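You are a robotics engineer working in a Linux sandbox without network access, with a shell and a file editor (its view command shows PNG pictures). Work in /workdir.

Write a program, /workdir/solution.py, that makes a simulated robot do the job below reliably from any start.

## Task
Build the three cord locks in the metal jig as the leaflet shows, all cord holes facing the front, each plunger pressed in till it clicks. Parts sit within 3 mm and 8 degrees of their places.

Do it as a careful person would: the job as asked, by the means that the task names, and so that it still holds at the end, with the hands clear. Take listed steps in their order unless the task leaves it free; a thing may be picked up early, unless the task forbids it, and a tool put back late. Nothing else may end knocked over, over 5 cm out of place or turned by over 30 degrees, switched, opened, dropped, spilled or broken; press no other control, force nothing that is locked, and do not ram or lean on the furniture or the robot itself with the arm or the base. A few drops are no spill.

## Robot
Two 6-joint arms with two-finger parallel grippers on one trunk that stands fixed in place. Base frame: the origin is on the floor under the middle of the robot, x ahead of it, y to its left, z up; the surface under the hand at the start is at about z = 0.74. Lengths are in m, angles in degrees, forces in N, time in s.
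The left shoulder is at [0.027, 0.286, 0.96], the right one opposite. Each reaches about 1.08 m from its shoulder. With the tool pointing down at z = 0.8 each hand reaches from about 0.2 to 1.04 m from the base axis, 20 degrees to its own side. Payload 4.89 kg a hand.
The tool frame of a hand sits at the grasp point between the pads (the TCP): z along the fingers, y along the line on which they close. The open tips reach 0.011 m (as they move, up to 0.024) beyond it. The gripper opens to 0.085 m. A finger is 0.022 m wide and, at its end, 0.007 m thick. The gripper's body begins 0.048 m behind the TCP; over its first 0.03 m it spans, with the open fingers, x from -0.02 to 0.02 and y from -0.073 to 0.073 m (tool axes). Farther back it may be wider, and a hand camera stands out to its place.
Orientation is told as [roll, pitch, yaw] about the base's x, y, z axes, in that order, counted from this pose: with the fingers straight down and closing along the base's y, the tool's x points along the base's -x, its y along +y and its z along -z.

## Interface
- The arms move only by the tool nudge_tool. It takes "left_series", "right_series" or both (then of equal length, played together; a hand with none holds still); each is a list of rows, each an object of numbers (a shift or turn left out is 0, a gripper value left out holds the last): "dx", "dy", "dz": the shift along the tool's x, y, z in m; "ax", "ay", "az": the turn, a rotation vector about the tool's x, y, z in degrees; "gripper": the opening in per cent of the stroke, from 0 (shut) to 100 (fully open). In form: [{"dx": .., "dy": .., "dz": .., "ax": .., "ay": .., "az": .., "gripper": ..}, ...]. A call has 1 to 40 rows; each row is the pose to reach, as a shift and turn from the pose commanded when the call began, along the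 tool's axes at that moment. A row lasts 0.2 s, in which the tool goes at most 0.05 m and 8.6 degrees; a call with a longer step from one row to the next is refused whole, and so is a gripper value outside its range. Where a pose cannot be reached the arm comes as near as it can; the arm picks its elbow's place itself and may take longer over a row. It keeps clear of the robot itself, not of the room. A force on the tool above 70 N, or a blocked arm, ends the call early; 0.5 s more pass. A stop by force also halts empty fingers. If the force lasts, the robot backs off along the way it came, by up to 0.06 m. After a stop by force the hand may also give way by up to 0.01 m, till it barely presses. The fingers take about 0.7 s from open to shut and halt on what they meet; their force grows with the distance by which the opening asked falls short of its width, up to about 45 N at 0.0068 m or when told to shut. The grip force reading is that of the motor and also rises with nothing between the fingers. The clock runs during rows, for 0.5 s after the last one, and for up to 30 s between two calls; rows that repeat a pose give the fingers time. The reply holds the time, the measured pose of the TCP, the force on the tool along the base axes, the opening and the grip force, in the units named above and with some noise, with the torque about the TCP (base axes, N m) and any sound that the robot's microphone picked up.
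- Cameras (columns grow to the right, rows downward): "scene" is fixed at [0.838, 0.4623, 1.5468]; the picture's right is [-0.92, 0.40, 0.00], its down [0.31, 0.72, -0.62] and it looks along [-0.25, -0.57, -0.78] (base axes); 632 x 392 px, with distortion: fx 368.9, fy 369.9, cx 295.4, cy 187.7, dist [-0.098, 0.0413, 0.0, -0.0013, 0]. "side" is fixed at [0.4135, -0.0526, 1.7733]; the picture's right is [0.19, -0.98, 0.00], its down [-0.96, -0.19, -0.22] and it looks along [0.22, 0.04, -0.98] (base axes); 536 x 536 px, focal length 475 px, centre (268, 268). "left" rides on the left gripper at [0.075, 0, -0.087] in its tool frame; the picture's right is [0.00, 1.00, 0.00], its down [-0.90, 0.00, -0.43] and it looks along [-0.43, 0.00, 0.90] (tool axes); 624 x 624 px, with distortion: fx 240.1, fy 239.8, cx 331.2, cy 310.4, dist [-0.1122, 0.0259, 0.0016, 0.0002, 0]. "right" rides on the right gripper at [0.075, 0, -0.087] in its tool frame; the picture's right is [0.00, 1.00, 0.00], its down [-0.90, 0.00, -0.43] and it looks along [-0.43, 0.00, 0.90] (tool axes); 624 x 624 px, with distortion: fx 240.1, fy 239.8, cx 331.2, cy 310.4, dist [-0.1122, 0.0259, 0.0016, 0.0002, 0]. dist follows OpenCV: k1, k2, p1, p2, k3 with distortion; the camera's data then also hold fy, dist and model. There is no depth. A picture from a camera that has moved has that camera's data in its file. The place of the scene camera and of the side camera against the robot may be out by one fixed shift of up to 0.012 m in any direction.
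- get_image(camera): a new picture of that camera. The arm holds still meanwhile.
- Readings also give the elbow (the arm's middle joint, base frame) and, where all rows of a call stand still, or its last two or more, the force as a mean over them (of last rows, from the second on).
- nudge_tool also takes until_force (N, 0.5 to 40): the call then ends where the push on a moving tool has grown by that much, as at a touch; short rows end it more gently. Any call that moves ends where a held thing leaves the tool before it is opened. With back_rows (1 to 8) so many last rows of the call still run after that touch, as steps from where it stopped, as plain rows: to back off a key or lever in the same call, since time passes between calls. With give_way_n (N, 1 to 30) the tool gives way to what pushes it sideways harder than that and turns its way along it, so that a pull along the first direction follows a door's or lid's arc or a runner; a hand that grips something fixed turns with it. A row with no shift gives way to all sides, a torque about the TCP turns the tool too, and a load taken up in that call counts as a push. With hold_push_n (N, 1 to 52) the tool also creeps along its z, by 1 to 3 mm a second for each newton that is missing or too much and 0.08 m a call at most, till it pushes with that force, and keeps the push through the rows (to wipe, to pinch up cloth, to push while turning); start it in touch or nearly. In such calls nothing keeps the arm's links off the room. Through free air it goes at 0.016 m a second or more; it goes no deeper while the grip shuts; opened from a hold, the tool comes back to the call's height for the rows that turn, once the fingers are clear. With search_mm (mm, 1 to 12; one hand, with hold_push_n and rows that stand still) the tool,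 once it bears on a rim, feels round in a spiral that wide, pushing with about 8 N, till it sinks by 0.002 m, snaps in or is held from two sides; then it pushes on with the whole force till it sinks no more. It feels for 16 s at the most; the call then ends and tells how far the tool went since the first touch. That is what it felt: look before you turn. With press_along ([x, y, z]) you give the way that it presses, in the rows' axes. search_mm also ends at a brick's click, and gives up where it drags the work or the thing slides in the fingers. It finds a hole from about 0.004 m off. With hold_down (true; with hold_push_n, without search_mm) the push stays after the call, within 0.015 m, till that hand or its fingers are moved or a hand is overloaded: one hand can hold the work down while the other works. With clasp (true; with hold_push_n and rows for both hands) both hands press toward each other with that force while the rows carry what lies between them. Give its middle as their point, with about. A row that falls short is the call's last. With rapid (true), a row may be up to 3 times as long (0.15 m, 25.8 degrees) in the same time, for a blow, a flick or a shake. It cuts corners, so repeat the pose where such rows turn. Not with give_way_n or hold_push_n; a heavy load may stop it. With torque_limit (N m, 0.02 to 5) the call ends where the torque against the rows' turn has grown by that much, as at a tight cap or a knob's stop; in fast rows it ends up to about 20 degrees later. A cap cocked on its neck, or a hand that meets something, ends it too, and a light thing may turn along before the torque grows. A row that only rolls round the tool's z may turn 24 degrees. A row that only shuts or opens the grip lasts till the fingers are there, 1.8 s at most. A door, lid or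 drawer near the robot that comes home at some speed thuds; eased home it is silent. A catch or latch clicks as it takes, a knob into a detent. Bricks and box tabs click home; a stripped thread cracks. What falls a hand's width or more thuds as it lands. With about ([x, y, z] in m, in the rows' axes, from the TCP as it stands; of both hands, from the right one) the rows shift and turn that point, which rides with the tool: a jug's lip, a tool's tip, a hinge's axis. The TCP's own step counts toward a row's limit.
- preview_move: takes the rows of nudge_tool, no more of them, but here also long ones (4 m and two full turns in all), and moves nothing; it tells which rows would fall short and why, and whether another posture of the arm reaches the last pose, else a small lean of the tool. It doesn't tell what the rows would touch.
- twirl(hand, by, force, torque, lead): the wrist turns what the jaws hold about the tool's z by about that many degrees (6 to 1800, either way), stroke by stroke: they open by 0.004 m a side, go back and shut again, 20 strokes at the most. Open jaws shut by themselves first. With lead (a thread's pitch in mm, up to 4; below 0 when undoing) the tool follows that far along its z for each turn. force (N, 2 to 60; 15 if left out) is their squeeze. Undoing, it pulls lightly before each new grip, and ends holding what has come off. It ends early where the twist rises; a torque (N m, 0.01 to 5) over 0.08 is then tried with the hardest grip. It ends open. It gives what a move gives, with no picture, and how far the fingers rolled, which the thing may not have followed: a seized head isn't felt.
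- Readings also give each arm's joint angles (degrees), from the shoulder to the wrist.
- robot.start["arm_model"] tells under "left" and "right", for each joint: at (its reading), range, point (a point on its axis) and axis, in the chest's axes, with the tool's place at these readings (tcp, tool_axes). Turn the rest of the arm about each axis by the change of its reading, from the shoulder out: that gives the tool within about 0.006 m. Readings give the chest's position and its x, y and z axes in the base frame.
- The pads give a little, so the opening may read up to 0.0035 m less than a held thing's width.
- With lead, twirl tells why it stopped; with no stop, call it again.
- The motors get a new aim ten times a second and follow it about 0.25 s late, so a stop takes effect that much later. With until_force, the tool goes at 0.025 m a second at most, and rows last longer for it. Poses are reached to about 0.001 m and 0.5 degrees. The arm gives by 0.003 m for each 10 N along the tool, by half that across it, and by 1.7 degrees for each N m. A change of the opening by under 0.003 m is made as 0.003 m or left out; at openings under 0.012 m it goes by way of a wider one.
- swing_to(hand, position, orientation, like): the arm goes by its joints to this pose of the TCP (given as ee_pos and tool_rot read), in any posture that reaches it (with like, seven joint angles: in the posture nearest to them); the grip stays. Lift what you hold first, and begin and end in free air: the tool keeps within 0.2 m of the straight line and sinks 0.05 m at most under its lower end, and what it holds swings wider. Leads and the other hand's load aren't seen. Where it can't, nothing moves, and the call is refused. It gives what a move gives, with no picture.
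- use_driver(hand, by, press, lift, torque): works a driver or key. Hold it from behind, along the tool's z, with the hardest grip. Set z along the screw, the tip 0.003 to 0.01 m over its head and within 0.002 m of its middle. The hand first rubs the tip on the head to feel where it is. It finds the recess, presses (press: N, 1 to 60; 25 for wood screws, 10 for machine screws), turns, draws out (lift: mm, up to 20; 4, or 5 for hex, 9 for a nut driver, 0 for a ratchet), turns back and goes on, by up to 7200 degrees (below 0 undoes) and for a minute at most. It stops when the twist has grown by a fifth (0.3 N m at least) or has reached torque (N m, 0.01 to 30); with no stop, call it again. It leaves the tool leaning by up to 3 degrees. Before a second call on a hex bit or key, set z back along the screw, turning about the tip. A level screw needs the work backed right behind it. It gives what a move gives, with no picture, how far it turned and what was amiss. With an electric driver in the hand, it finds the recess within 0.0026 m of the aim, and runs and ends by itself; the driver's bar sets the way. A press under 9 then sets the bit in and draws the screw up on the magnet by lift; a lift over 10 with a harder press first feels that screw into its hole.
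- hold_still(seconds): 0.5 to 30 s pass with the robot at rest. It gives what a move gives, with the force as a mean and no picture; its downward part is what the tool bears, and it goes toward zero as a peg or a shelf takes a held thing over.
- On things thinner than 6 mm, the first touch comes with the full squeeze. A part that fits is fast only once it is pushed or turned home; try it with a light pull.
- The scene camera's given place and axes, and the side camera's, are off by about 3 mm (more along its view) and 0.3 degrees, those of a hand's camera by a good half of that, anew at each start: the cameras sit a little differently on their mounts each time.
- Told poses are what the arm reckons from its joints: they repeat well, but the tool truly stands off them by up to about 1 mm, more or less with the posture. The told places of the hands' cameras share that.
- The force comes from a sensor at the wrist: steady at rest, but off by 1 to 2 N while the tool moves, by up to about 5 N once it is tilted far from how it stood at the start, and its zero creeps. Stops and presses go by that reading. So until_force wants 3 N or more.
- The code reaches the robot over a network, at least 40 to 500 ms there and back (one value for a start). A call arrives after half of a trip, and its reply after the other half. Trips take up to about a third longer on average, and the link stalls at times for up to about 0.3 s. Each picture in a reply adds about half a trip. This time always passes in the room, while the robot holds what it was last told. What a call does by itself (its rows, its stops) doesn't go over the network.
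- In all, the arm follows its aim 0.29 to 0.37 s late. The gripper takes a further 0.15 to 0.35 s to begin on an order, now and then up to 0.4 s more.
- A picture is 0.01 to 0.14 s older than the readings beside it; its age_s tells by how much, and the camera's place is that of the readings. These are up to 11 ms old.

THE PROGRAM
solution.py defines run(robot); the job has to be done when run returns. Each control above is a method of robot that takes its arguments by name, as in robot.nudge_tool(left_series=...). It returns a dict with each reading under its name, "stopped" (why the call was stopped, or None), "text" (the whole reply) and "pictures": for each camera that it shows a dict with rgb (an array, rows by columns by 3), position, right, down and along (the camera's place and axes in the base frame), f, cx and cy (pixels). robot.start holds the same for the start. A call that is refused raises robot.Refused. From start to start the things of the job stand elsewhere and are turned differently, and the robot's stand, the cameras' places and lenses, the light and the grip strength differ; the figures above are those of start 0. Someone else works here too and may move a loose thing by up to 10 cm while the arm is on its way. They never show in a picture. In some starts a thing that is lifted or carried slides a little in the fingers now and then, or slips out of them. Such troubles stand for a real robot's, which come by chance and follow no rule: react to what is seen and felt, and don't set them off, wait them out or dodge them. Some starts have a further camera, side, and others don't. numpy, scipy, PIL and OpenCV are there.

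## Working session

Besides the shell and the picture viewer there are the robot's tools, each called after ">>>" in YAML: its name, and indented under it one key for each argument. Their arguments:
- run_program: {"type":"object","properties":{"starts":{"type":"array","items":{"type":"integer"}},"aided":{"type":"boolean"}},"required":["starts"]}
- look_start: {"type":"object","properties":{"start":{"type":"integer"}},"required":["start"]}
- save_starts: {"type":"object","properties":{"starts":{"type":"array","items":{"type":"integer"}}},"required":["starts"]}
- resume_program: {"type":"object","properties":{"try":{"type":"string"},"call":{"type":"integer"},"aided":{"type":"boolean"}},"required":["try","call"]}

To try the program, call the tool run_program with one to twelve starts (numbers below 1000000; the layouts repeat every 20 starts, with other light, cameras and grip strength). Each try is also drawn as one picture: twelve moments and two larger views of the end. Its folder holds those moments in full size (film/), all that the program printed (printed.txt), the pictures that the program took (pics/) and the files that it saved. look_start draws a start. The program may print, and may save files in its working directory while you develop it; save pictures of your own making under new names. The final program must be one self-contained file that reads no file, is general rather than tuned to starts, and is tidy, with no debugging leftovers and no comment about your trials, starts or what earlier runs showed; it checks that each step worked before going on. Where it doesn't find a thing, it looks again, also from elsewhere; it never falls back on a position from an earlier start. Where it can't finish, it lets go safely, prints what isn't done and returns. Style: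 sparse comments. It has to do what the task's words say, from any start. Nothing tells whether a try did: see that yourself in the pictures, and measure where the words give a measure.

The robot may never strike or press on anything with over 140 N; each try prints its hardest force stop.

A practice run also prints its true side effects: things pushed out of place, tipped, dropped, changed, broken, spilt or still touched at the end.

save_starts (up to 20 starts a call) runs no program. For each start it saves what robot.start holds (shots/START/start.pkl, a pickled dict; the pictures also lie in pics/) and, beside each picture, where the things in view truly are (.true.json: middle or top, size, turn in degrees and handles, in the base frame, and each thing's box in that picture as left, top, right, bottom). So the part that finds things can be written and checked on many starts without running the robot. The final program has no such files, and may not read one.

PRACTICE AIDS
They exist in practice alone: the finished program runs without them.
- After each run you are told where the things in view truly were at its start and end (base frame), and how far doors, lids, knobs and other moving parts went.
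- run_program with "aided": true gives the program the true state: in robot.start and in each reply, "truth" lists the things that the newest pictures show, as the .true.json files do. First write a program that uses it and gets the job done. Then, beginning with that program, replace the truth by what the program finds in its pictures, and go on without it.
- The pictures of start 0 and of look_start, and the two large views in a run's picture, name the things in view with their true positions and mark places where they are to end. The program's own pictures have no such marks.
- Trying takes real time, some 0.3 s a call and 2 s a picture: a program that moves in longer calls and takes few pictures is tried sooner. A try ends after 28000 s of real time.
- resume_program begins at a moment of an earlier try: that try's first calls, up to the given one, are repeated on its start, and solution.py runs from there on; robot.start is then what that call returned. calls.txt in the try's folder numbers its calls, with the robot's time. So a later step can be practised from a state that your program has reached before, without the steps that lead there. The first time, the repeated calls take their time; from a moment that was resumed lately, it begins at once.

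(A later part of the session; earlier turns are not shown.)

View /workdir/v/a.png

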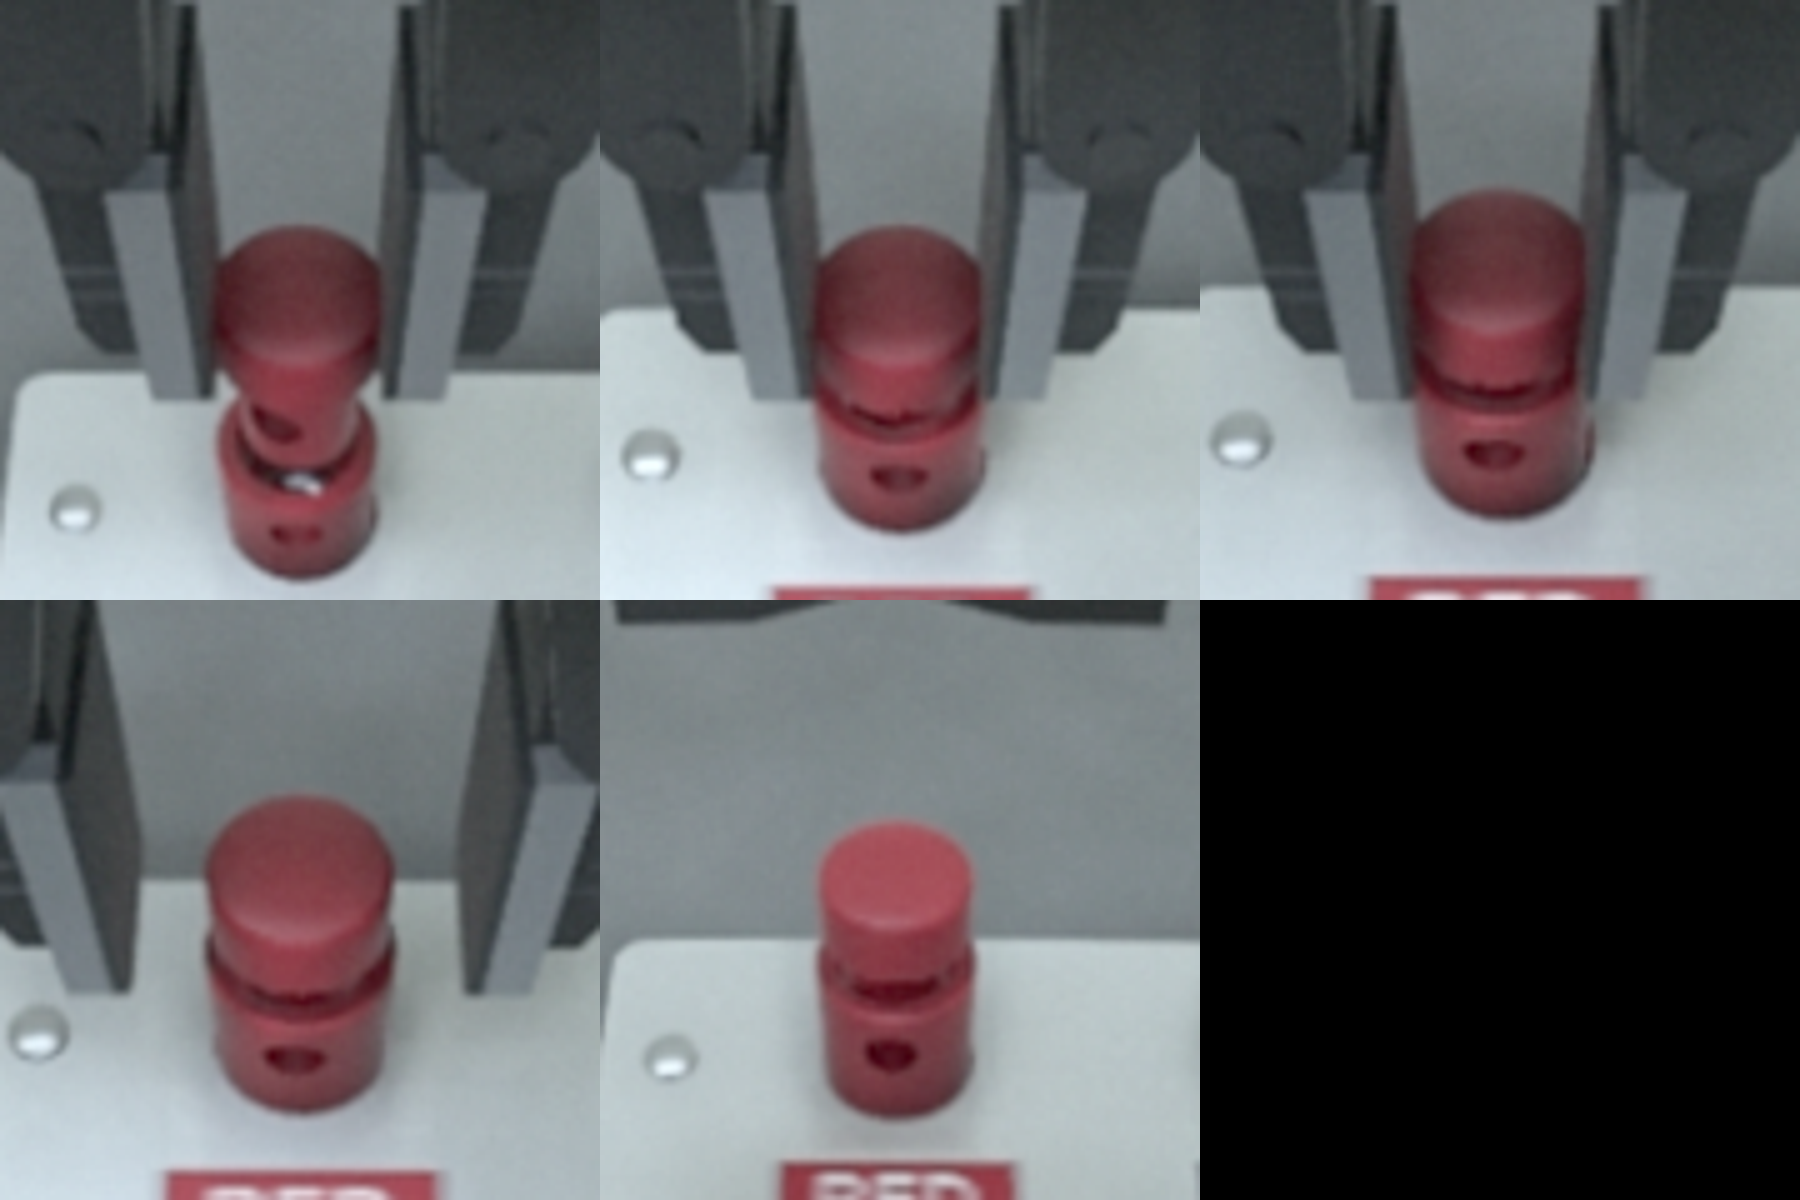

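```bash
cd /workdir; mkdir -p src; cat > src/10_base.py <<'E'
"""Builds three cord locks in the jig: the barrels, then the springs, then the plungers."""
import cv2
import numpy as np
from scipy import ndimage
from scipy.optimize import least_squares
from scipy.spatial.transform import Rotation

MM = 0.001
UP = np.array([0.0, 0.0, 1.0])
TABLE = 0.74
JIG_HEIGHT = 16 * MM
POCKET_DEPTH = 11 * MM
POCKETS = {"red": 60 * MM, "black": 0.0, "teal": -60 * MM}
GREY = 120.0


def unit(v):
    return v / np.linalg.norm(v, axis=-1, keepdims=True)


def heading(yaw):
    return np.array([np.cos(np.radians(yaw)), np.sin(np.radians(yaw)), 0.0])


def bearing(v):
    return np.degrees(np.arctan2(v[1], v[0]))


def wrap(angle, period=360.0):
    return (angle + period / 2) % period - period / 2


def turn(vector):
    return Rotation.from_rotvec(vector).as_matrix()


def tool_axes(rpy):
    return Rotation.from_euler("xyz", rpy, degrees=True).as_matrix() @ np.diag([-1.0, 1.0, -1.0])


def sample(image, uv):
    """Bilinear look-up at pixel positions of any shape."""
    flat = np.nan_to_num(uv.reshape(-1, 2)).astype(np.float32)
    count = len(flat)
    flat = np.pad(flat, ((0, -count % 256), (0, 0))).reshape(-1, 256, 2)
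    values = cv2.remap(image, flat, None, cv2.INTER_LINEAR, borderMode=cv2.BORDER_REPLICATE)
    return values.reshape(-1, *image.shape[2:])[:count].reshape(uv.shape[:-1] + image.shape[2:])


def blur(image, sigma):
    return cv2.GaussianBlur(image.astype(np.float32), (0, 0), sigma)


def ramp(value, zero, one):
    return np.clip((value - zero) / (one - zero), 0, 1).astype(np.float32)
E
cat > src/20_view.py <<'E'


# ---------------------------------------------------------------- pictures

class View:
    """A hand camera's picture with its place, corrected for the mount and the colour cast."""

    def __init__(self, picture, mount=np.zeros(6), white=None):
        u, _, vt = np.linalg.svd(np.array([picture[k] for k in ("right", "down", "along")], float).T)
        self.told = np.array(picture["position"], float), u @ vt
        self.focal = np.array([picture["f"], picture.get("fy", picture["f"])])
        self.centre = np.array([picture["cx"], picture["cy"]])
        self.dist = np.array(picture.get("dist", np.zeros(5)), float)
        self.raw = np.asarray(picture["rgb"], np.float32)[..., :3]
        self.remount(mount)
        self.balance(np.median(self.raw[:len(self.raw) // 2].reshape(-1, 3), 0) if white is None else white)

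    def remount(self, mount):
        origin, axes = self.told
        self.origin, self.axes = origin + axes @ mount[:3], axes @ turn(mount[3:])

    def balance(self, white):
        self.rgb = self.raw * (GREY / white).astype(np.float32)
        self.grey = self.rgb @ np.float32([0.3, 0.59, 0.11])

    def project(self, points):
        q = (points - self.origin) @ self.axes
        depth = np.maximum(q[..., 2], 1e-3)
        x, y = q[..., 0] / depth, q[..., 1] / depth
        k1, k2, p1, p2, k3 = self.dist
        r = np.minimum(x * x + y * y, 9.0)
        gain = 1 + r * (k1 + r * (k2 + r * k3))
        bent = [x * gain + 2 * p1 * x * y + p2 * (r + 2 * x * x), y * gain + p1 * (r + 2 * y * y) + 2 * p2 * x * y]
        return np.stack(bent, -1) * self.focal + self.centre
E
cat > dev/datalib.py <<'E'


class Arm:
    def __init__(self, robot, side):
        self.robot, self.side = robot, side
        self.sign = 1 if side == "left" else -1
        self.mount, self.white = np.zeros(6), None
        self.read(robot.start)

    def read(self, reply):
        self.pos = np.array(reply[self.side + "_ee_pos"], float)
        self.rpy = np.array(reply[self.side + "_tool_rot"], float)
        self.axes = tool_axes(self.rpy)
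        self.width = reply[self.side + "_width"]
        self.reply = reply
        return reply

    def move(self, pos=None, yaw=None, lean=0.0, opening=None, speed=0.2):
        pos = self.pos if pos is None else np.asarray(pos, float)
        rpy = np.array([0, -lean, self.rpy[2] if yaw is None else yaw])
        rows = int(np.ceil(max(1, 1.5 * np.linalg.norm(pos - self.pos) / (0.2 * speed), 1.5 * np.linalg.norm(rpy - self.rpy) / 8.3)))
        t = np.arange(1, rows + 1) / rows
        t = np.r_[t * t * (3 - 2 * t), 1.0]
        path = [(self.pos + s * (pos - self.pos), tool_axes(self.rpy + s * (rpy - self.rpy))) for s in t]
        for first in range(0, len(path), 40):
            series = []
            base = (self.pos, self.axes) if first == 0 else path[first - 1]
            for p, axes in path[first:first + 40]:
                step = np.r_[(p - base[0]) @ base[1], Rotation.from_matrix(base[1].T @ axes).as_rotvec(degrees=True)]
                series.append(dict(zip(("dx", "dy", "dz", "ax", "ay", "az"), map(float, step))))
                if opening is not None:
                    series[-1]["gripper"] = min(100.0, opening / 0.085 * 100)
            r = self.read(self.robot.nudge_tool(**{self.side + "_series": series}))
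            if r["stopped"]:
                print("stopped", r["stopped"]); break
        if np.linalg.norm(pos - self.pos) > 0.004: print("short", self.side, pos, self.pos)

    def pic(self, tag):
        import pickle
        o = self.robot.get_image(camera=self.side)
        p = dict(o["pictures"][self.side])
        d = dict(p); d["rgb"] = cv2.imencode(".png", p["rgb"])[1]
        d.update(tcp=self.pos, rpy=self.rpy, width=self.width, side=self.side, truth=o.get("truth"))
        pickle.dump(d, open(tag + ".pkl", "wb"))
        return p
JIGS = [(.696,-.08),(.646,-.03),(.646,.07),(.746,.07),(.696,.07),(.596,-.03),(.746,.02),(.596,.07),(.646,.02),(.596,.02),(.596,.07),(.596,.02),(.596,-.03),(.596,.02),(.646,.12),(.746,-.08),(.696,.02),(.746,.07),(.596,.02),(.596,-.08)]
def jig_from_truth(robot):
    t = [t for t in robot.start["truth"] if t["name"] == "brass bag foot"]
    return np.array([min(q["centre"][0] for q in t) + 0.036, max(q["centre"][1] for q in t) + 0.36, 0.756])
E
(cat src/10_base.py src/20_view.py dev/datalib.py; cat <<'E'
def run(robot):
    import pickle
    J=jig_from_truth(robot); print(J); pickle.dump((J,robot.start['truth']),open('truth.pkl','wb'))
    arms=[Arm(robot,'left'),Arm(robot,'right')]
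    arms[1].move([0.45,-0.45,1.0],0)
    for A in arms:
        s=A.sign
        A.move([0.58,0.16*s,0.98],0); A.pic(f'{A.side}_find')
        for i,(dx,dy,lean) in enumerate([(-0.06,0.27,0),(0.08,0.27,20),(0.08,0.08,20),(-0.06,0.08,0)]):
            A.move([J[0]+dx,J[1]+s*dy,0.91],0,lean); A.pic(f'{A.side}_s{i}')
        for i,(yaw,lean,h,f) in enumerate([(65*s,0,0.07,0.03),(0,25,0.06,0.0),(0,-15,0.06,0.05),(-65*s,0,0.07,0.03)]):
            A.move(J+f*heading(yaw)+h*UP,yaw,lean); A.pic(f'{A.side}_c{i}')
        A.move([0.45,0.45*s,1.0],0)
E
) > solution.py
```

```text
(no output)
```

>>> run_program:
  starts: [20,21,22,43,24,25,26,27,28,29]
  aided: true

```text
start 20: the program ran to its end; ended at 72 s after 39 calls; force stops 0; side effects: none; picture: runs/007_start20/film.png
truly, at the start (base frame, m): red cord lock barrel middle [0.778, 0.236, 0.756], turned 4.0 degrees; cord lock spring middle [0.608, -0.072, 0.747], turned 43.0 degrees; black cord lock barrel middle [0.827, -0.121, 0.756], turned -96.0 degrees; cord lock spring middle [0.757, -0.147, 0.747], turned -4.0 degrees; teal cord lock barrel middle [0.555, -0.122, 0.756], turned 24.0 degrees; cord lock spring middle [0.547, 0.04, 0.747], turned -76.0 degrees; red cord lock plunger middle [0.787, -0.342, 0.763], turned -84.0 degrees; black cord lock plunger middle [0.668, -0.354, 0.763], turned -84.0 degrees; teal cord lock plunger middle [0.727, -0.348, 0.763], turned -84.0 degrees; brass bag foot middle [0.66, -0.44, 0.754], turned -90.0 degrees; barrel block middle [0.72, 0.105, 0.746], turned -90.0 degrees; brass bag foot middle [0.66, -0.5, 0.754], turned -90.0 degrees; spring block middle [0.725, -0.321, 0.746], turned -84.0 degrees; brass bag foot middle [0.73, -0.44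, 0.754], turned -90.0 degrees; brass bag foot middle [0.73, -0.5, 0.754], turned -90.0 degrees
truly, at the end (base frame, m): red cord lock barrel middle [0.778, 0.236, 0.756], turned 4.0 degrees; cord lock spring middle [0.608, -0.072, 0.747], turned 43.0 degrees; black cord lock barrel middle [0.827, -0.121, 0.756], turned -96.0 degrees; cord lock spring middle [0.757, -0.147, 0.747], turned -4.0 degrees; teal cord lock barrel middle [0.555, -0.122, 0.756], turned 24.0 degrees; cord lock spring middle [0.547, 0.04, 0.747], turned -76.0 degrees; red cord lock plunger middle [0.787, -0.342, 0.763], turned -84.0 degrees; black cord lock plunger middle [0.668, -0.354, 0.763], turned -84.0 degrees; teal cord lock plunger middle [0.727, -0.348, 0.763], turned -84.0 degrees; brass bag foot middle [0.66, -0.44, 0.754], turned -90.0 degrees; brass bag foot middle [0.66, -0.5, 0.754], turned -90.0 degrees; brass bag foot middle [0.73, -0.44, 0.754], turned -90.0 degrees; brass bag foot middle [0.73, -0.5, 0.754], turned -90.0 degrees; spring block middle [0.725, -0.321, 0.746], turned -84.0 degrees
[ 0.696 -0.08   0.756]

start 21: the program ran to its end; ended at 81 s after 39 calls; force stops 0; side effects: none; picture: runs/007_start21/film.png
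truly, at the start (base frame, m): red cord lock barrel middle [0.5, 0.011, 0.756], turned 16.0 degrees; cord lock spring middle [0.499, -0.32, 0.747], turned 135.0 degrees; black cord lock barrel middle [0.72, 0.012, 0.756], turned 139.0 degrees; cord lock spring middle [0.747, -0.068, 0.747], turned -101.0 degrees; teal cord lock barrel middle [0.704, -0.058, 0.756], turned -31.0 degrees; cord lock spring middle [0.554, -0.301, 0.747], turned -14.0 degrees; red cord lock plunger middle [0.734, -0.26, 0.763], turned -95.0 degrees; black cord lock plunger middle [0.614, -0.249, 0.763], turned -95.0 degrees; teal cord lock plunger middle [0.674, -0.254, 0.763], turned -95.0 degrees; barrel block middle [0.67, 0.155, 0.746], turned -90.0 degrees; brass bag foot middle [0.61, -0.39, 0.754], turned -90.0 degrees; brass bag foot middle [0.61, -0.45, 0.754], turned -90.0 degrees; brass bag foot middle [0.68, -0.39, 0.754], turned -90.0 degrees; leaflet middle [0.918, 0.079, 0.873], turned -92.0 degrees; brass bag foot middle [0.68, -0.45, 0.754], turned -90.0 degrees; spring block middle [0.677, -0.226, 0.746], turned -95.0 degrees
truly, at the end (base frame, m): red cord lock barrel middle [0.5, 0.011, 0.756], turned 16.0 degrees; cord lock spring middle [0.499, -0.32, 0.747], turned 135.0 degrees; black cord lock barrel middle [0.72, 0.012, 0.756], turned 139.0 degrees; cord lock spring middle [0.747, -0.068, 0.747], turned -101.0 degrees; teal cord lock barrel middle [0.704, -0.058, 0.756], turned -31.0 degrees; cord lock spring middle [0.554, -0.301, 0.747], turned -14.0 degrees; red cord lock plunger middle [0.734, -0.26, 0.763], turned -95.0 degrees; black cord lock plunger middle [0.614, -0.249, 0.763], turned -95.0 degrees; teal cord lock plunger middle [0.674, -0.254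, 0.763], turned -95.0 degrees; brass bag foot middle [0.61, -0.45, 0.754], turned -90.0 degrees; brass bag foot middle [0.61, -0.39, 0.754], turned -90.0 degrees; brass bag foot middle [0.68, -0.45, 0.754], turned -90.0 degrees; brass bag foot middle [0.68, -0.39, 0.754], turned -90.0 degrees; red bottom panel middle [0.71, -0.62, 0.755], turned -90.0 degrees; spring block middle [0.677, -0.226, 0.746], turned -95.0 degrees; panel rest middle [0.755, -0.62, 0.747], turned -90.0 degrees
[ 0.646 -0.03   0.756]

start 22: the program ran to its end; ended at 73 s after 39 calls; force stops 0; side effects: none; picture: runs/007_start22/film.png
truly, at the start (base frame, m): red cord lock barrel middle [0.729, 0.079, 0.756], turned 120.0 degrees; cord lock spring middle [0.77, -0.088, 0.747], turned -65.0 degrees; black cord lock barrel middle [0.693, 0.17, 0.756], turned -147.0 degrees; cord lock spring middle [0.74, -0.014, 0.747], turned 1.0 degrees; teal cord lock barrel middle [0.717, 0.348, 0.756], turned -20.0 degrees; cord lock spring middle [0.478, -0.196, 0.747], turned -57.0 degrees; red cord lock plunger middle [0.861, -0.117, 0.749], turned -18.0 degrees; black cord lock plunger middle [0.563, -0.156, 0.763], turned -87.0 degrees; teal cord lock plunger middle [0.623, -0.152, 0.763], turned -87.0 degrees; brass bag foot middle [0.61, -0.29, 0.754], turned -90.0 degrees; barrel block middle [0.67, 0.255, 0.746], turned -90.0 degrees; brass bag foot middle [0.68, -0.29, 0.754], turned -90.0 degrees; brass bag foot middle [0.61, -0.35, 0.754], turned -90.0 degrees; spring block middle [0.621, -0.124, 0.746], turned -87.0 degrees; brass bag foot middle [0.68, -0.35, 0.754], turned -90.0 degrees; leaflet middle [0.928, 0.154, 0.873], turned -101.0 degrees
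truly, at the end (base frame, m): red cord lock barrel middle [0.729, 0.079, 0.756], turned 120.0 degrees; cord lock spring middle [0.77, -0.088, 0.747], turned -65.0 degrees; black cord lock barrel middle [0.693, 0.17, 0.756], turned -147.0 degrees; cord lock spring middle [0.74, -0.014, 0.747], turned 1.0 degrees; teal cord lock barrel middle [0.717, 0.348, 0.756], turned -20.0 degrees; cord lock spring middle [0.478, -0.196, 0.747], turned -57.0 degrees; red cord lock plunger middle [0.861, -0.117, 0.749], turned -18.0 degrees; black cord lock plunger middle [0.563, -0.156, 0.763], turned -87.0 degrees; teal cord lock plunger middle [0.623, -0.152, 0.763], turned -87.0 degrees; brass bag foot middle [0.61, -0.35, 0.754], turned -90.0 degrees; brass bag foot middle [0.61, -0.29, 0.754], turned -90.0 degrees; brass bag foot middle [0.68, -0.35, 0.754], turned -90.0 degrees; red bottom panel middle [0.71, -0.52, 0.755], turned -90.0 degrees; brass bag foot middle [0.68, -0.29, 0.754], turned -90.0 degrees; barrel block middle [0.67, 0.255, 0.746], turned -90.0 degrees; panel rest middle [0.755, -0.52, 0.747], turned -90.0 degrees
[0.646 0.07  0.756]

start 43: the program ran to its end; ended at 68 s after 39 calls; force stops 0; side effects: none; picture: runs/007_start43/film.png
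truly, at the start (base frame, m): red cord lock barrel middle [0.586, 0.084, 0.756], turned 151.0 degrees; cord lock spring middle [0.902, 0.137, 0.747], turned 157.0 degrees; black cord lock barrel middle [0.814, 0.106, 0.756], turned 70.0 degrees; cord lock spring middle [0.681, 0.206, 0.747], turned 79.0 degrees; teal cord lock barrel middle [0.85, 0.032, 0.756], turned 97.0 degrees; cord lock spring middle [0.67, 0.082, 0.747], turned 100.0 degrees; red cord lock plunger middle [0.891, -0.153, 0.763], turned -59.0 degrees; black cord lock plunger middle [0.787, -0.214, 0.763], turned -59.0 degrees; teal cord lock plunger middle [0.839, -0.184, 0.763], turned -59.0 degrees; barrel block middle [0.77, 0.255, 0.746], turned -90.0 degrees; brass bag foot middle [0.71, -0.29, 0.754], turned -90.0 degrees; brass bag foot middle [0.71, -0.35, 0.754], turned -90.0 degrees; brass bag foot middle [0.78, -0.29, 0.754], turned -90.0 degrees; brass bag foot middle [0.78, -0.35, 0.754], turned -90.0 degrees; spring block middle [0.825, -0.159, 0.746], turned -59.0 degrees; red bottom panel middle [0.81, -0.52, 0.755], turned -90.0 degrees
truly, at the end (base frame, m): red cord lock barrel middle [0.586, 0.084, 0.756], turned 151.0 degrees; cord lock spring middle [0.902, 0.137, 0.747], turned 157.0 degrees; black cord lock barrel middle [0.814, 0.106, 0.756], turned 70.0 degrees; cord lock spring middle [0.681, 0.206, 0.747], turned 79.0 degrees; teal cord lock barrel middle [0.85, 0.032, 0.756], turned 97.0 degrees; cord lock spring middle [0.67, 0.082, 0.747], turned 100.0 degrees; red cord lock plunger middle [0.891, -0.153, 0.763], turned -59.0 degrees; black cord lock plunger middle [0.787, -0.214, 0.763], turned -59.0 degrees; teal cord lock plunger middle [0.839, -0.184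, 0.763], turned -59.0 degrees; brass bag foot middle [0.71, -0.35, 0.754], turned -90.0 degrees; brass bag foot middle [0.71, -0.29, 0.754], turned -90.0 degrees; brass bag foot middle [0.78, -0.35, 0.754], turned -90.0 degrees; red bottom panel middle [0.81, -0.52, 0.755], turned -90.0 degrees; brass bag foot middle [0.78, -0.29, 0.754], turned -90.0 degrees
[0.746 0.07  0.756]
short right [0.796 0.07  0.816] [0.7904 0.0698 0.8151]

start 24: the program ran to its end; ended at 83 s after 39 calls; force stops 0; side effects: none; picture: runs/007_start24/film.png
truly, at the start (base frame, m): red cord lock barrel middle [0.626, 0.151, 0.756], turned 34.0 degrees; cord lock spring middle [0.595, -0.137, 0.747], turned 37.0 degrees; black cord lock barrel middle [0.704, 0.32, 0.756], turned 109.0 degrees; cord lock spring middle [0.575, 0.081, 0.747], turned -29.0 degrees; teal cord lock barrel middle [0.801, 0.321, 0.756], turned -174.0 degrees; cord lock spring middle [0.778, 0.022, 0.747], turned -68.0 degrees; red cord lock plunger middle [0.874, -0.14, 0.749], turned -47.0 degrees; black cord lock plunger middle [0.654, -0.147, 0.763], turned -93.0 degrees; teal cord lock plunger middle [0.713, -0.151, 0.763], turned -93.0 degrees; spring block middle [0.715, -0.123, 0.746], turned -93.0 degrees; brass bag foot middle [0.66, -0.29, 0.754], turned -90.0 degrees; brass bag foot middle [0.73, -0.29, 0.754], turned -90.0 degrees; brass bag foot middle [0.66, -0.35, 0.754], turned -90.0 degrees; brass bag foot middle [0.73, -0.35, 0.754], turned -90.0 degrees; barrel block middle [0.72, 0.255, 0.746], turned -90.0 degrees
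truly, at the end (base frame, m): red cord lock barrel middle [0.626, 0.151, 0.756], turned 34.0 degrees; cord lock spring middle [0.595, -0.137, 0.747], turned 37.0 degrees; black cord lock barrel middle [0.704, 0.32, 0.756], turned 109.0 degrees; cord lock spring middle [0.575, 0.081, 0.747], turned -29.0 degrees; teal cord lock barrel middle [0.801, 0.321, 0.756], turned -174.0 degrees; cord lock spring middle [0.778, 0.022, 0.747], turned -68.0 degrees; red cord lock plunger middle [0.874, -0.14, 0.749], turned -47.0 degrees; black cord lock plunger middle [0.654, -0.147, 0.763], turned -93.0 degrees; teal cord lock plunger middle [0.713, -0.151, 0.763], turned -93.0 degrees; brass bag foot middle [0.66, -0.35, 0.754], turned -90.0 degrees; brass bag foot middle [0.66, -0.29, 0.754], turned -90.0 degrees; brass bag foot middle [0.73, -0.35, 0.754], turned -90.0 degrees; red bottom panel middle [0.76, -0.52, 0.755], turned -90.0 degrees; brass bag foot middle [0.73, -0.29, 0.754], turned -90.0 degrees; barrel block middle [0.72, 0.255, 0.746], turned -90.0 degrees; panel rest middle [0.805, -0.52, 0.747], turned -90.0 degrees
[0.696 0.07  0.756]

start 25: the program ran to its end; ended at 65 s after 39 calls; force stops 0; side effects: none; picture: runs/007_start25/film.png
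truly, at the start (base frame, m): red cord lock barrel middle [0.73, -0.12, 0.756], turned 16.0 degrees; cord lock spring middle [0.411, -0.033, 0.747], turned -14.0 degrees; black cord lock barrel middle [0.536, 0.03, 0.756], turned 42.0 degrees; cord lock spring middle [0.634, -0.075, 0.747], turned 172.0 degrees; teal cord lock barrel middle [0.517, -0.053, 0.756], turned -73.0 degrees; cord lock spring middle [0.679, 0.065, 0.747], turned -27.0 degrees; red cord lock plunger middle [0.729, -0.168, 0.749], turned -5.0 degrees; black cord lock plunger middle [0.525, -0.295, 0.763], turned -80.0 degrees; teal cord lock plunger middle [0.584, -0.285, 0.763], turned -80.0 degrees; brass bag foot middle [0.63, -0.39, 0.754], turned -90.0 degrees; brass bag foot middle [0.56, -0.39, 0.754], turned -90.0 degrees; brass bag foot middle [0.63, -0.45, 0.754], turned -90.0 degrees; brass bag foot middle [0.56, -0.45, 0.754], turned -90.0 degrees; barrel block middle [0.62, 0.155, 0.746], turned -90.0 degrees; spring block middle [0.58, -0.257, 0.746], turned -80.0 degrees; red bottom panel middle [0.66, -0.62, 0.755], turned -90.0 degrees
truly, at the end (base frame, m): red cord lock barrel middle [0.73, -0.12, 0.756], turned 16.0 degrees; cord lock spring middle [0.411, -0.033, 0.747], turned -14.0 degrees; black cord lock barrel middle [0.536, 0.03, 0.756], turned 42.0 degrees; cord lock spring middle [0.634, -0.075, 0.747], turned 172.0 degrees; teal cord lock barrel middle [0.517, -0.053, 0.756], turned -73.0 degrees; cord lock spring middle [0.679, 0.065, 0.747], turned -27.0 degrees; red cord lock plunger middle [0.729, -0.168, 0.749], turned -5.0 degrees; black cord lock plunger middle [0.525, -0.295, 0.763], turned -80.0 degrees; teal cord lock plunger middle [0.584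, -0.285, 0.763], turned -80.0 degrees; brass bag foot middle [0.56, -0.45, 0.754], turned -90.0 degrees; brass bag foot middle [0.56, -0.39, 0.754], turned -90.0 degrees; brass bag foot middle [0.63, -0.45, 0.754], turned -90.0 degrees; brass bag foot middle [0.63, -0.39, 0.754], turned -90.0 degrees; spring block middle [0.58, -0.257, 0.746], turned -80.0 degrees; red bottom panel middle [0.66, -0.62, 0.755], turned -90.0 degrees; panel rest middle [0.705, -0.62, 0.747], turned -90.0 degrees
[ 0.596 -0.03   0.756]

start 26: the program ran to its end; ended at 63 s after 39 calls; force stops 0; side effects: none; picture: runs/007_start26/film.png
truly, at the start (base frame, m): red cord lock barrel middle [0.631, 0.067, 0.756], turned 97.0 degrees; cord lock spring middle [0.827, -0.001, 0.747], turned -93.0 degrees; black cord lock barrel middle [0.663, 0.013, 0.756], turned 169.0 degrees; cord lock spring middle [0.809, 0.057, 0.747], turned 104.0 degrees; teal cord lock barrel middle [0.85, 0.047, 0.756], turned 178.0 degrees; cord lock spring middle [0.653, -0.301, 0.747], turned -150.0 degrees; red cord lock plunger middle [0.792, -0.278, 0.749], turned -135.0 degrees; black cord lock plunger middle [0.698, -0.205, 0.763], turned -87.0 degrees; teal cord lock plunger middle [0.758, -0.202, 0.763], turned -87.0 degrees; brass bag foot middle [0.71, -0.34, 0.754], turned -90.0 degrees; brass bag foot middle [0.71, -0.4, 0.754], turned -90.0 degrees; brass bag foot middle [0.78, -0.34, 0.754], turned -90.0 degrees; spring block middle [0.757, -0.174, 0.746], turned -87.0 degrees; brass bag foot middle [0.78, -0.4, 0.754], turned -90.0 degrees; barrel block middle [0.77, 0.205, 0.746], turned -90.0 degrees; red bottom panel middle [0.81, -0.57, 0.755], turned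 -90.0 degrees
truly, at the end (base frame, m): red cord lock barrel middle [0.631, 0.067, 0.756], turned 97.0 degrees; cord lock spring middle [0.827, -0.001, 0.747], turned -93.0 degrees; black cord lock barrel middle [0.663, 0.013, 0.756], turned 169.0 degrees; cord lock spring middle [0.809, 0.057, 0.747], turned 104.0 degrees; teal cord lock barrel middle [0.85, 0.047, 0.756], turned 178.0 degrees; cord lock spring middle [0.653, -0.301, 0.747], turned -150.0 degrees; red cord lock plunger middle [0.792, -0.278, 0.749], turned -135.0 degrees; black cord lock plunger middle [0.698, -0.205, 0.763], turned -87.0 degrees; teal cord lock plunger middle [0.758, -0.202, 0.763], turned -87.0 degrees; brass bag foot middle [0.71, -0.4, 0.754], turned -90.0 degrees; brass bag foot middle [0.71, -0.34, 0.754], turned -90.0 degrees; brass bag foot middle [0.78, -0.4, 0.754], turned -90.0 degrees; brass bag foot middle [0.78, -0.34, 0.754], turned -90.0 degrees
[0.746 0.02  0.756]

start 27: the program ran to its end; ended at 65 s after 39 calls; force stops 0; side effects: none; picture: runs/007_start27/film.png
truly, at the start (base frame, m): red cord lock barrel middle [0.568, 0.347, 0.756], turned -138.0 degrees; cord lock spring middle [0.707, -0.008, 0.747], turned -114.0 degrees; black cord lock barrel middle [0.431, 0.139, 0.756], turned -173.0 degrees; cord lock spring middle [0.403, 0.06, 0.747], turned 170.0 degrees; teal cord lock barrel middle [0.492, 0.041, 0.756], turned -150.0 degrees; cord lock spring middle [0.526, -0.264, 0.747], turned 11.0 degrees; red cord lock plunger middle [0.681, -0.177, 0.763], turned -84.0 degrees; black cord lock plunger middle [0.562, -0.19, 0.763], turned -84.0 degrees; teal cord lock plunger middle [0.622, -0.184, 0.763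], turned -84.0 degrees; barrel block middle [0.62, 0.255, 0.746], turned -90.0 degrees; brass bag foot middle [0.63, -0.29, 0.754], turned -90.0 degrees; brass bag foot middle [0.63, -0.35, 0.754], turned -90.0 degrees; brass bag foot middle [0.56, -0.29, 0.754], turned -90.0 degrees; spring block middle [0.618, -0.156, 0.746], turned -84.0 degrees; brass bag foot middle [0.56, -0.35, 0.754], turned -90.0 degrees; leaflet middle [0.838, 0.101, 0.873], turned -87.0 degrees
truly, at the end (base frame, m): red cord lock barrel middle [0.568, 0.347, 0.756], turned -138.0 degrees; cord lock spring middle [0.707, -0.008, 0.747], turned -114.0 degrees; black cord lock barrel middle [0.431, 0.139, 0.756], turned -173.0 degrees; cord lock spring middle [0.403, 0.06, 0.747], turned 170.0 degrees; teal cord lock barrel middle [0.492, 0.041, 0.756], turned -150.0 degrees; cord lock spring middle [0.526, -0.264, 0.747], turned 11.0 degrees; red cord lock plunger middle [0.681, -0.177, 0.763], turned -84.0 degrees; black cord lock plunger middle [0.562, -0.19, 0.763], turned -84.0 degrees; teal cord lock plunger middle [0.622, -0.184, 0.763], turned -84.0 degrees; brass bag foot middle [0.56, -0.35, 0.754], turned -90.0 degrees; brass bag foot middle [0.56, -0.29, 0.754], turned -90.0 degrees; brass bag foot middle [0.63, -0.35, 0.754], turned -90.0 degrees; red bottom panel middle [0.66, -0.52, 0.755], turned -90.0 degrees; brass bag foot middle [0.63, -0.29, 0.754], turned -90.0 degrees; barrel block middle [0.62, 0.255, 0.746], turned -90.0 degrees; panel rest middle [0.705, -0.52, 0.747], turned -90.0 degrees
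[0.596 0.07  0.756]

start 28: the program ran to its end; ended at 68 s after 39 calls; force stops 0; side effects: none; picture: runs/007_start28/film.png
truly, at the start (base frame, m): red cord lock barrel middle [0.758, 0.069, 0.756], turned 153.0 degrees; cord lock spring middle [0.753, 0.026, 0.747], turned 40.0 degrees; black cord lock barrel middle [0.574, 0.182, 0.75], turned 148.0 degrees; cord lock spring middle [0.708, -0.005, 0.747], turned 97.0 degrees; teal cord lock barrel middle [0.481, 0.139, 0.756], turned 79.0 degrees; cord lock spring middle [0.712, 0.054, 0.747], turned -84.0 degrees; red cord lock plunger middle [0.745, -0.2, 0.749], turned -104.0 degrees; black cord lock plunger middle [0.515, -0.259, 0.763], turned -65.0 degrees; teal cord lock plunger middle [0.569, -0.233, 0.763], turned -65.0 degrees; spring block middle [0.557, -0.208, 0.746], turned -65.0 degrees; brass bag foot middle [0.61, -0.34, 0.754], turned -90.0 degrees; brass bag foot middle [0.68, -0.34, 0.754], turned -90.0 degrees; brass bag foot middle [0.61, -0.4, 0.754], turned -90.0 degrees; barrel block middle [0.677, 0.254, 0.746], turned -82.0 degrees; brass bag foot middle [0.68, -0.4, 0.754], turned -90.0 degrees
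truly, at the end (base frame, m): red cord lock barrel middle [0.758, 0.069, 0.756], turned 153.0 degrees; cord lock spring middle [0.753, 0.026, 0.747], turned 40.0 degrees; black cord lock barrel middle [0.574, 0.182, 0.75], turned 148.0 degrees; cord lock spring middle [0.708, -0.005, 0.747], turned 97.0 degrees; teal cord lock barrel middle [0.481, 0.139, 0.756], turned 79.0 degrees; cord lock spring middle [0.712, 0.054, 0.747], turned -84.0 degrees; red cord lock plunger middle [0.745, -0.2, 0.749], turned -104.0 degrees; black cord lock plunger middle [0.515, -0.259, 0.763], turned -65.0 degrees; teal cord lock plunger middle [0.569, -0.233, 0.763], turned -65.0 degrees; brass bag foot middle [0.61, -0.4, 0.754], turned -90.0 degrees; brass bag foot middle [0.61, -0.34, 0.754], turned -90.0 degrees; brass bag foot middle [0.68, -0.4, 0.754], turned -90.0 degrees; brass bag foot middle [0.68, -0.34, 0.754], turned -90.0 degrees; spring block middle [0.557, -0.208, 0.746], turned -65.0 degrees; red bottom panel middle [0.71, -0.57, 0.755], turned -90.0 degrees; barrel block middle [0.677, 0.254, 0.746], turned -82.0 degrees
[0.646 0.02  0.756]

start 29: the program ran to its end; ended at 73 s after 39 calls; force stops 0; side effects: none; picture: runs/007_start29/film.png
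truly, at the start (base frame, m): red cord lock barrel middle [0.448, 0.021, 0.756], turned -143.0 degrees; cord lock spring middle [0.506, -0.052, 0.747], turned -68.0 degrees; black cord lock barrel middle [0.448, 0.215, 0.756], turned 77.0 degrees; cord lock spring middle [0.747, -0.035, 0.747], turned -54.0 degrees; teal cord lock barrel middle [0.504, 0.087, 0.756], turned -102.0 degrees; cord lock spring middle [0.68, -0.004, 0.747], turned 73.0 degrees; red cord lock plunger middle [0.68, -0.286, 0.749], turned 64.0 degrees; black cord lock plunger middle [0.498, -0.236, 0.763], turned -88.0 degrees; teal cord lock plunger middle [0.558, -0.234, 0.763], turned -88.0 degrees; brass bag foot middle [0.63, -0.34, 0.754], turned -90.0 degrees; brass bag foot middle [0.63, -0.4, 0.754], turned -90.0 degrees; brass bag foot middle [0.56, -0.34, 0.754], turned -90.0 degrees; brass bag foot middle [0.56, -0.4, 0.754], turned -90.0 degrees; barrel block middle [0.62, 0.205, 0.746], turned -90.0 degrees; spring block middle [0.557, -0.206, 0.746], turned -88.0 degrees; red bottom panel middle [0.66, -0.57, 0.755], turned -90.0 degrees
truly, at the end (base frame, m): red cord lock barrel middle [0.448, 0.021, 0.756], turned -143.0 degrees; cord lock spring middle [0.506, -0.052, 0.747], turned -68.0 degrees; black cord lock barrel middle [0.448, 0.215, 0.756], turned 77.0 degrees; cord lock spring middle [0.747, -0.035, 0.747], turned -54.0 degrees; teal cord lock barrel middle [0.504, 0.087, 0.756], turned -102.0 degrees; cord lock spring middle [0.68, -0.004, 0.747], turned 73.0 degrees; red cord lock plunger middle [0.68, -0.286, 0.749], turned 64.0 degrees; black cord lock plunger middle [0.498, -0.236, 0.763], turned -88.0 degrees; teal cord lock plunger middle [0.558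, -0.234, 0.763], turned -88.0 degrees; brass bag foot middle [0.56, -0.4, 0.754], turned -90.0 degrees; brass bag foot middle [0.56, -0.34, 0.754], turned -90.0 degrees; brass bag foot middle [0.63, -0.4, 0.754], turned -90.0 degrees; brass bag foot middle [0.63, -0.34, 0.754], turned -90.0 degrees; red bottom panel middle [0.66, -0.57, 0.755], turned -90.0 degrees; spring block middle [0.557, -0.206, 0.746], turned -88.0 degrees; panel rest middle [0.705, -0.57, 0.747], turned -90.0 degrees
[0.596 0.02  0.756]
```

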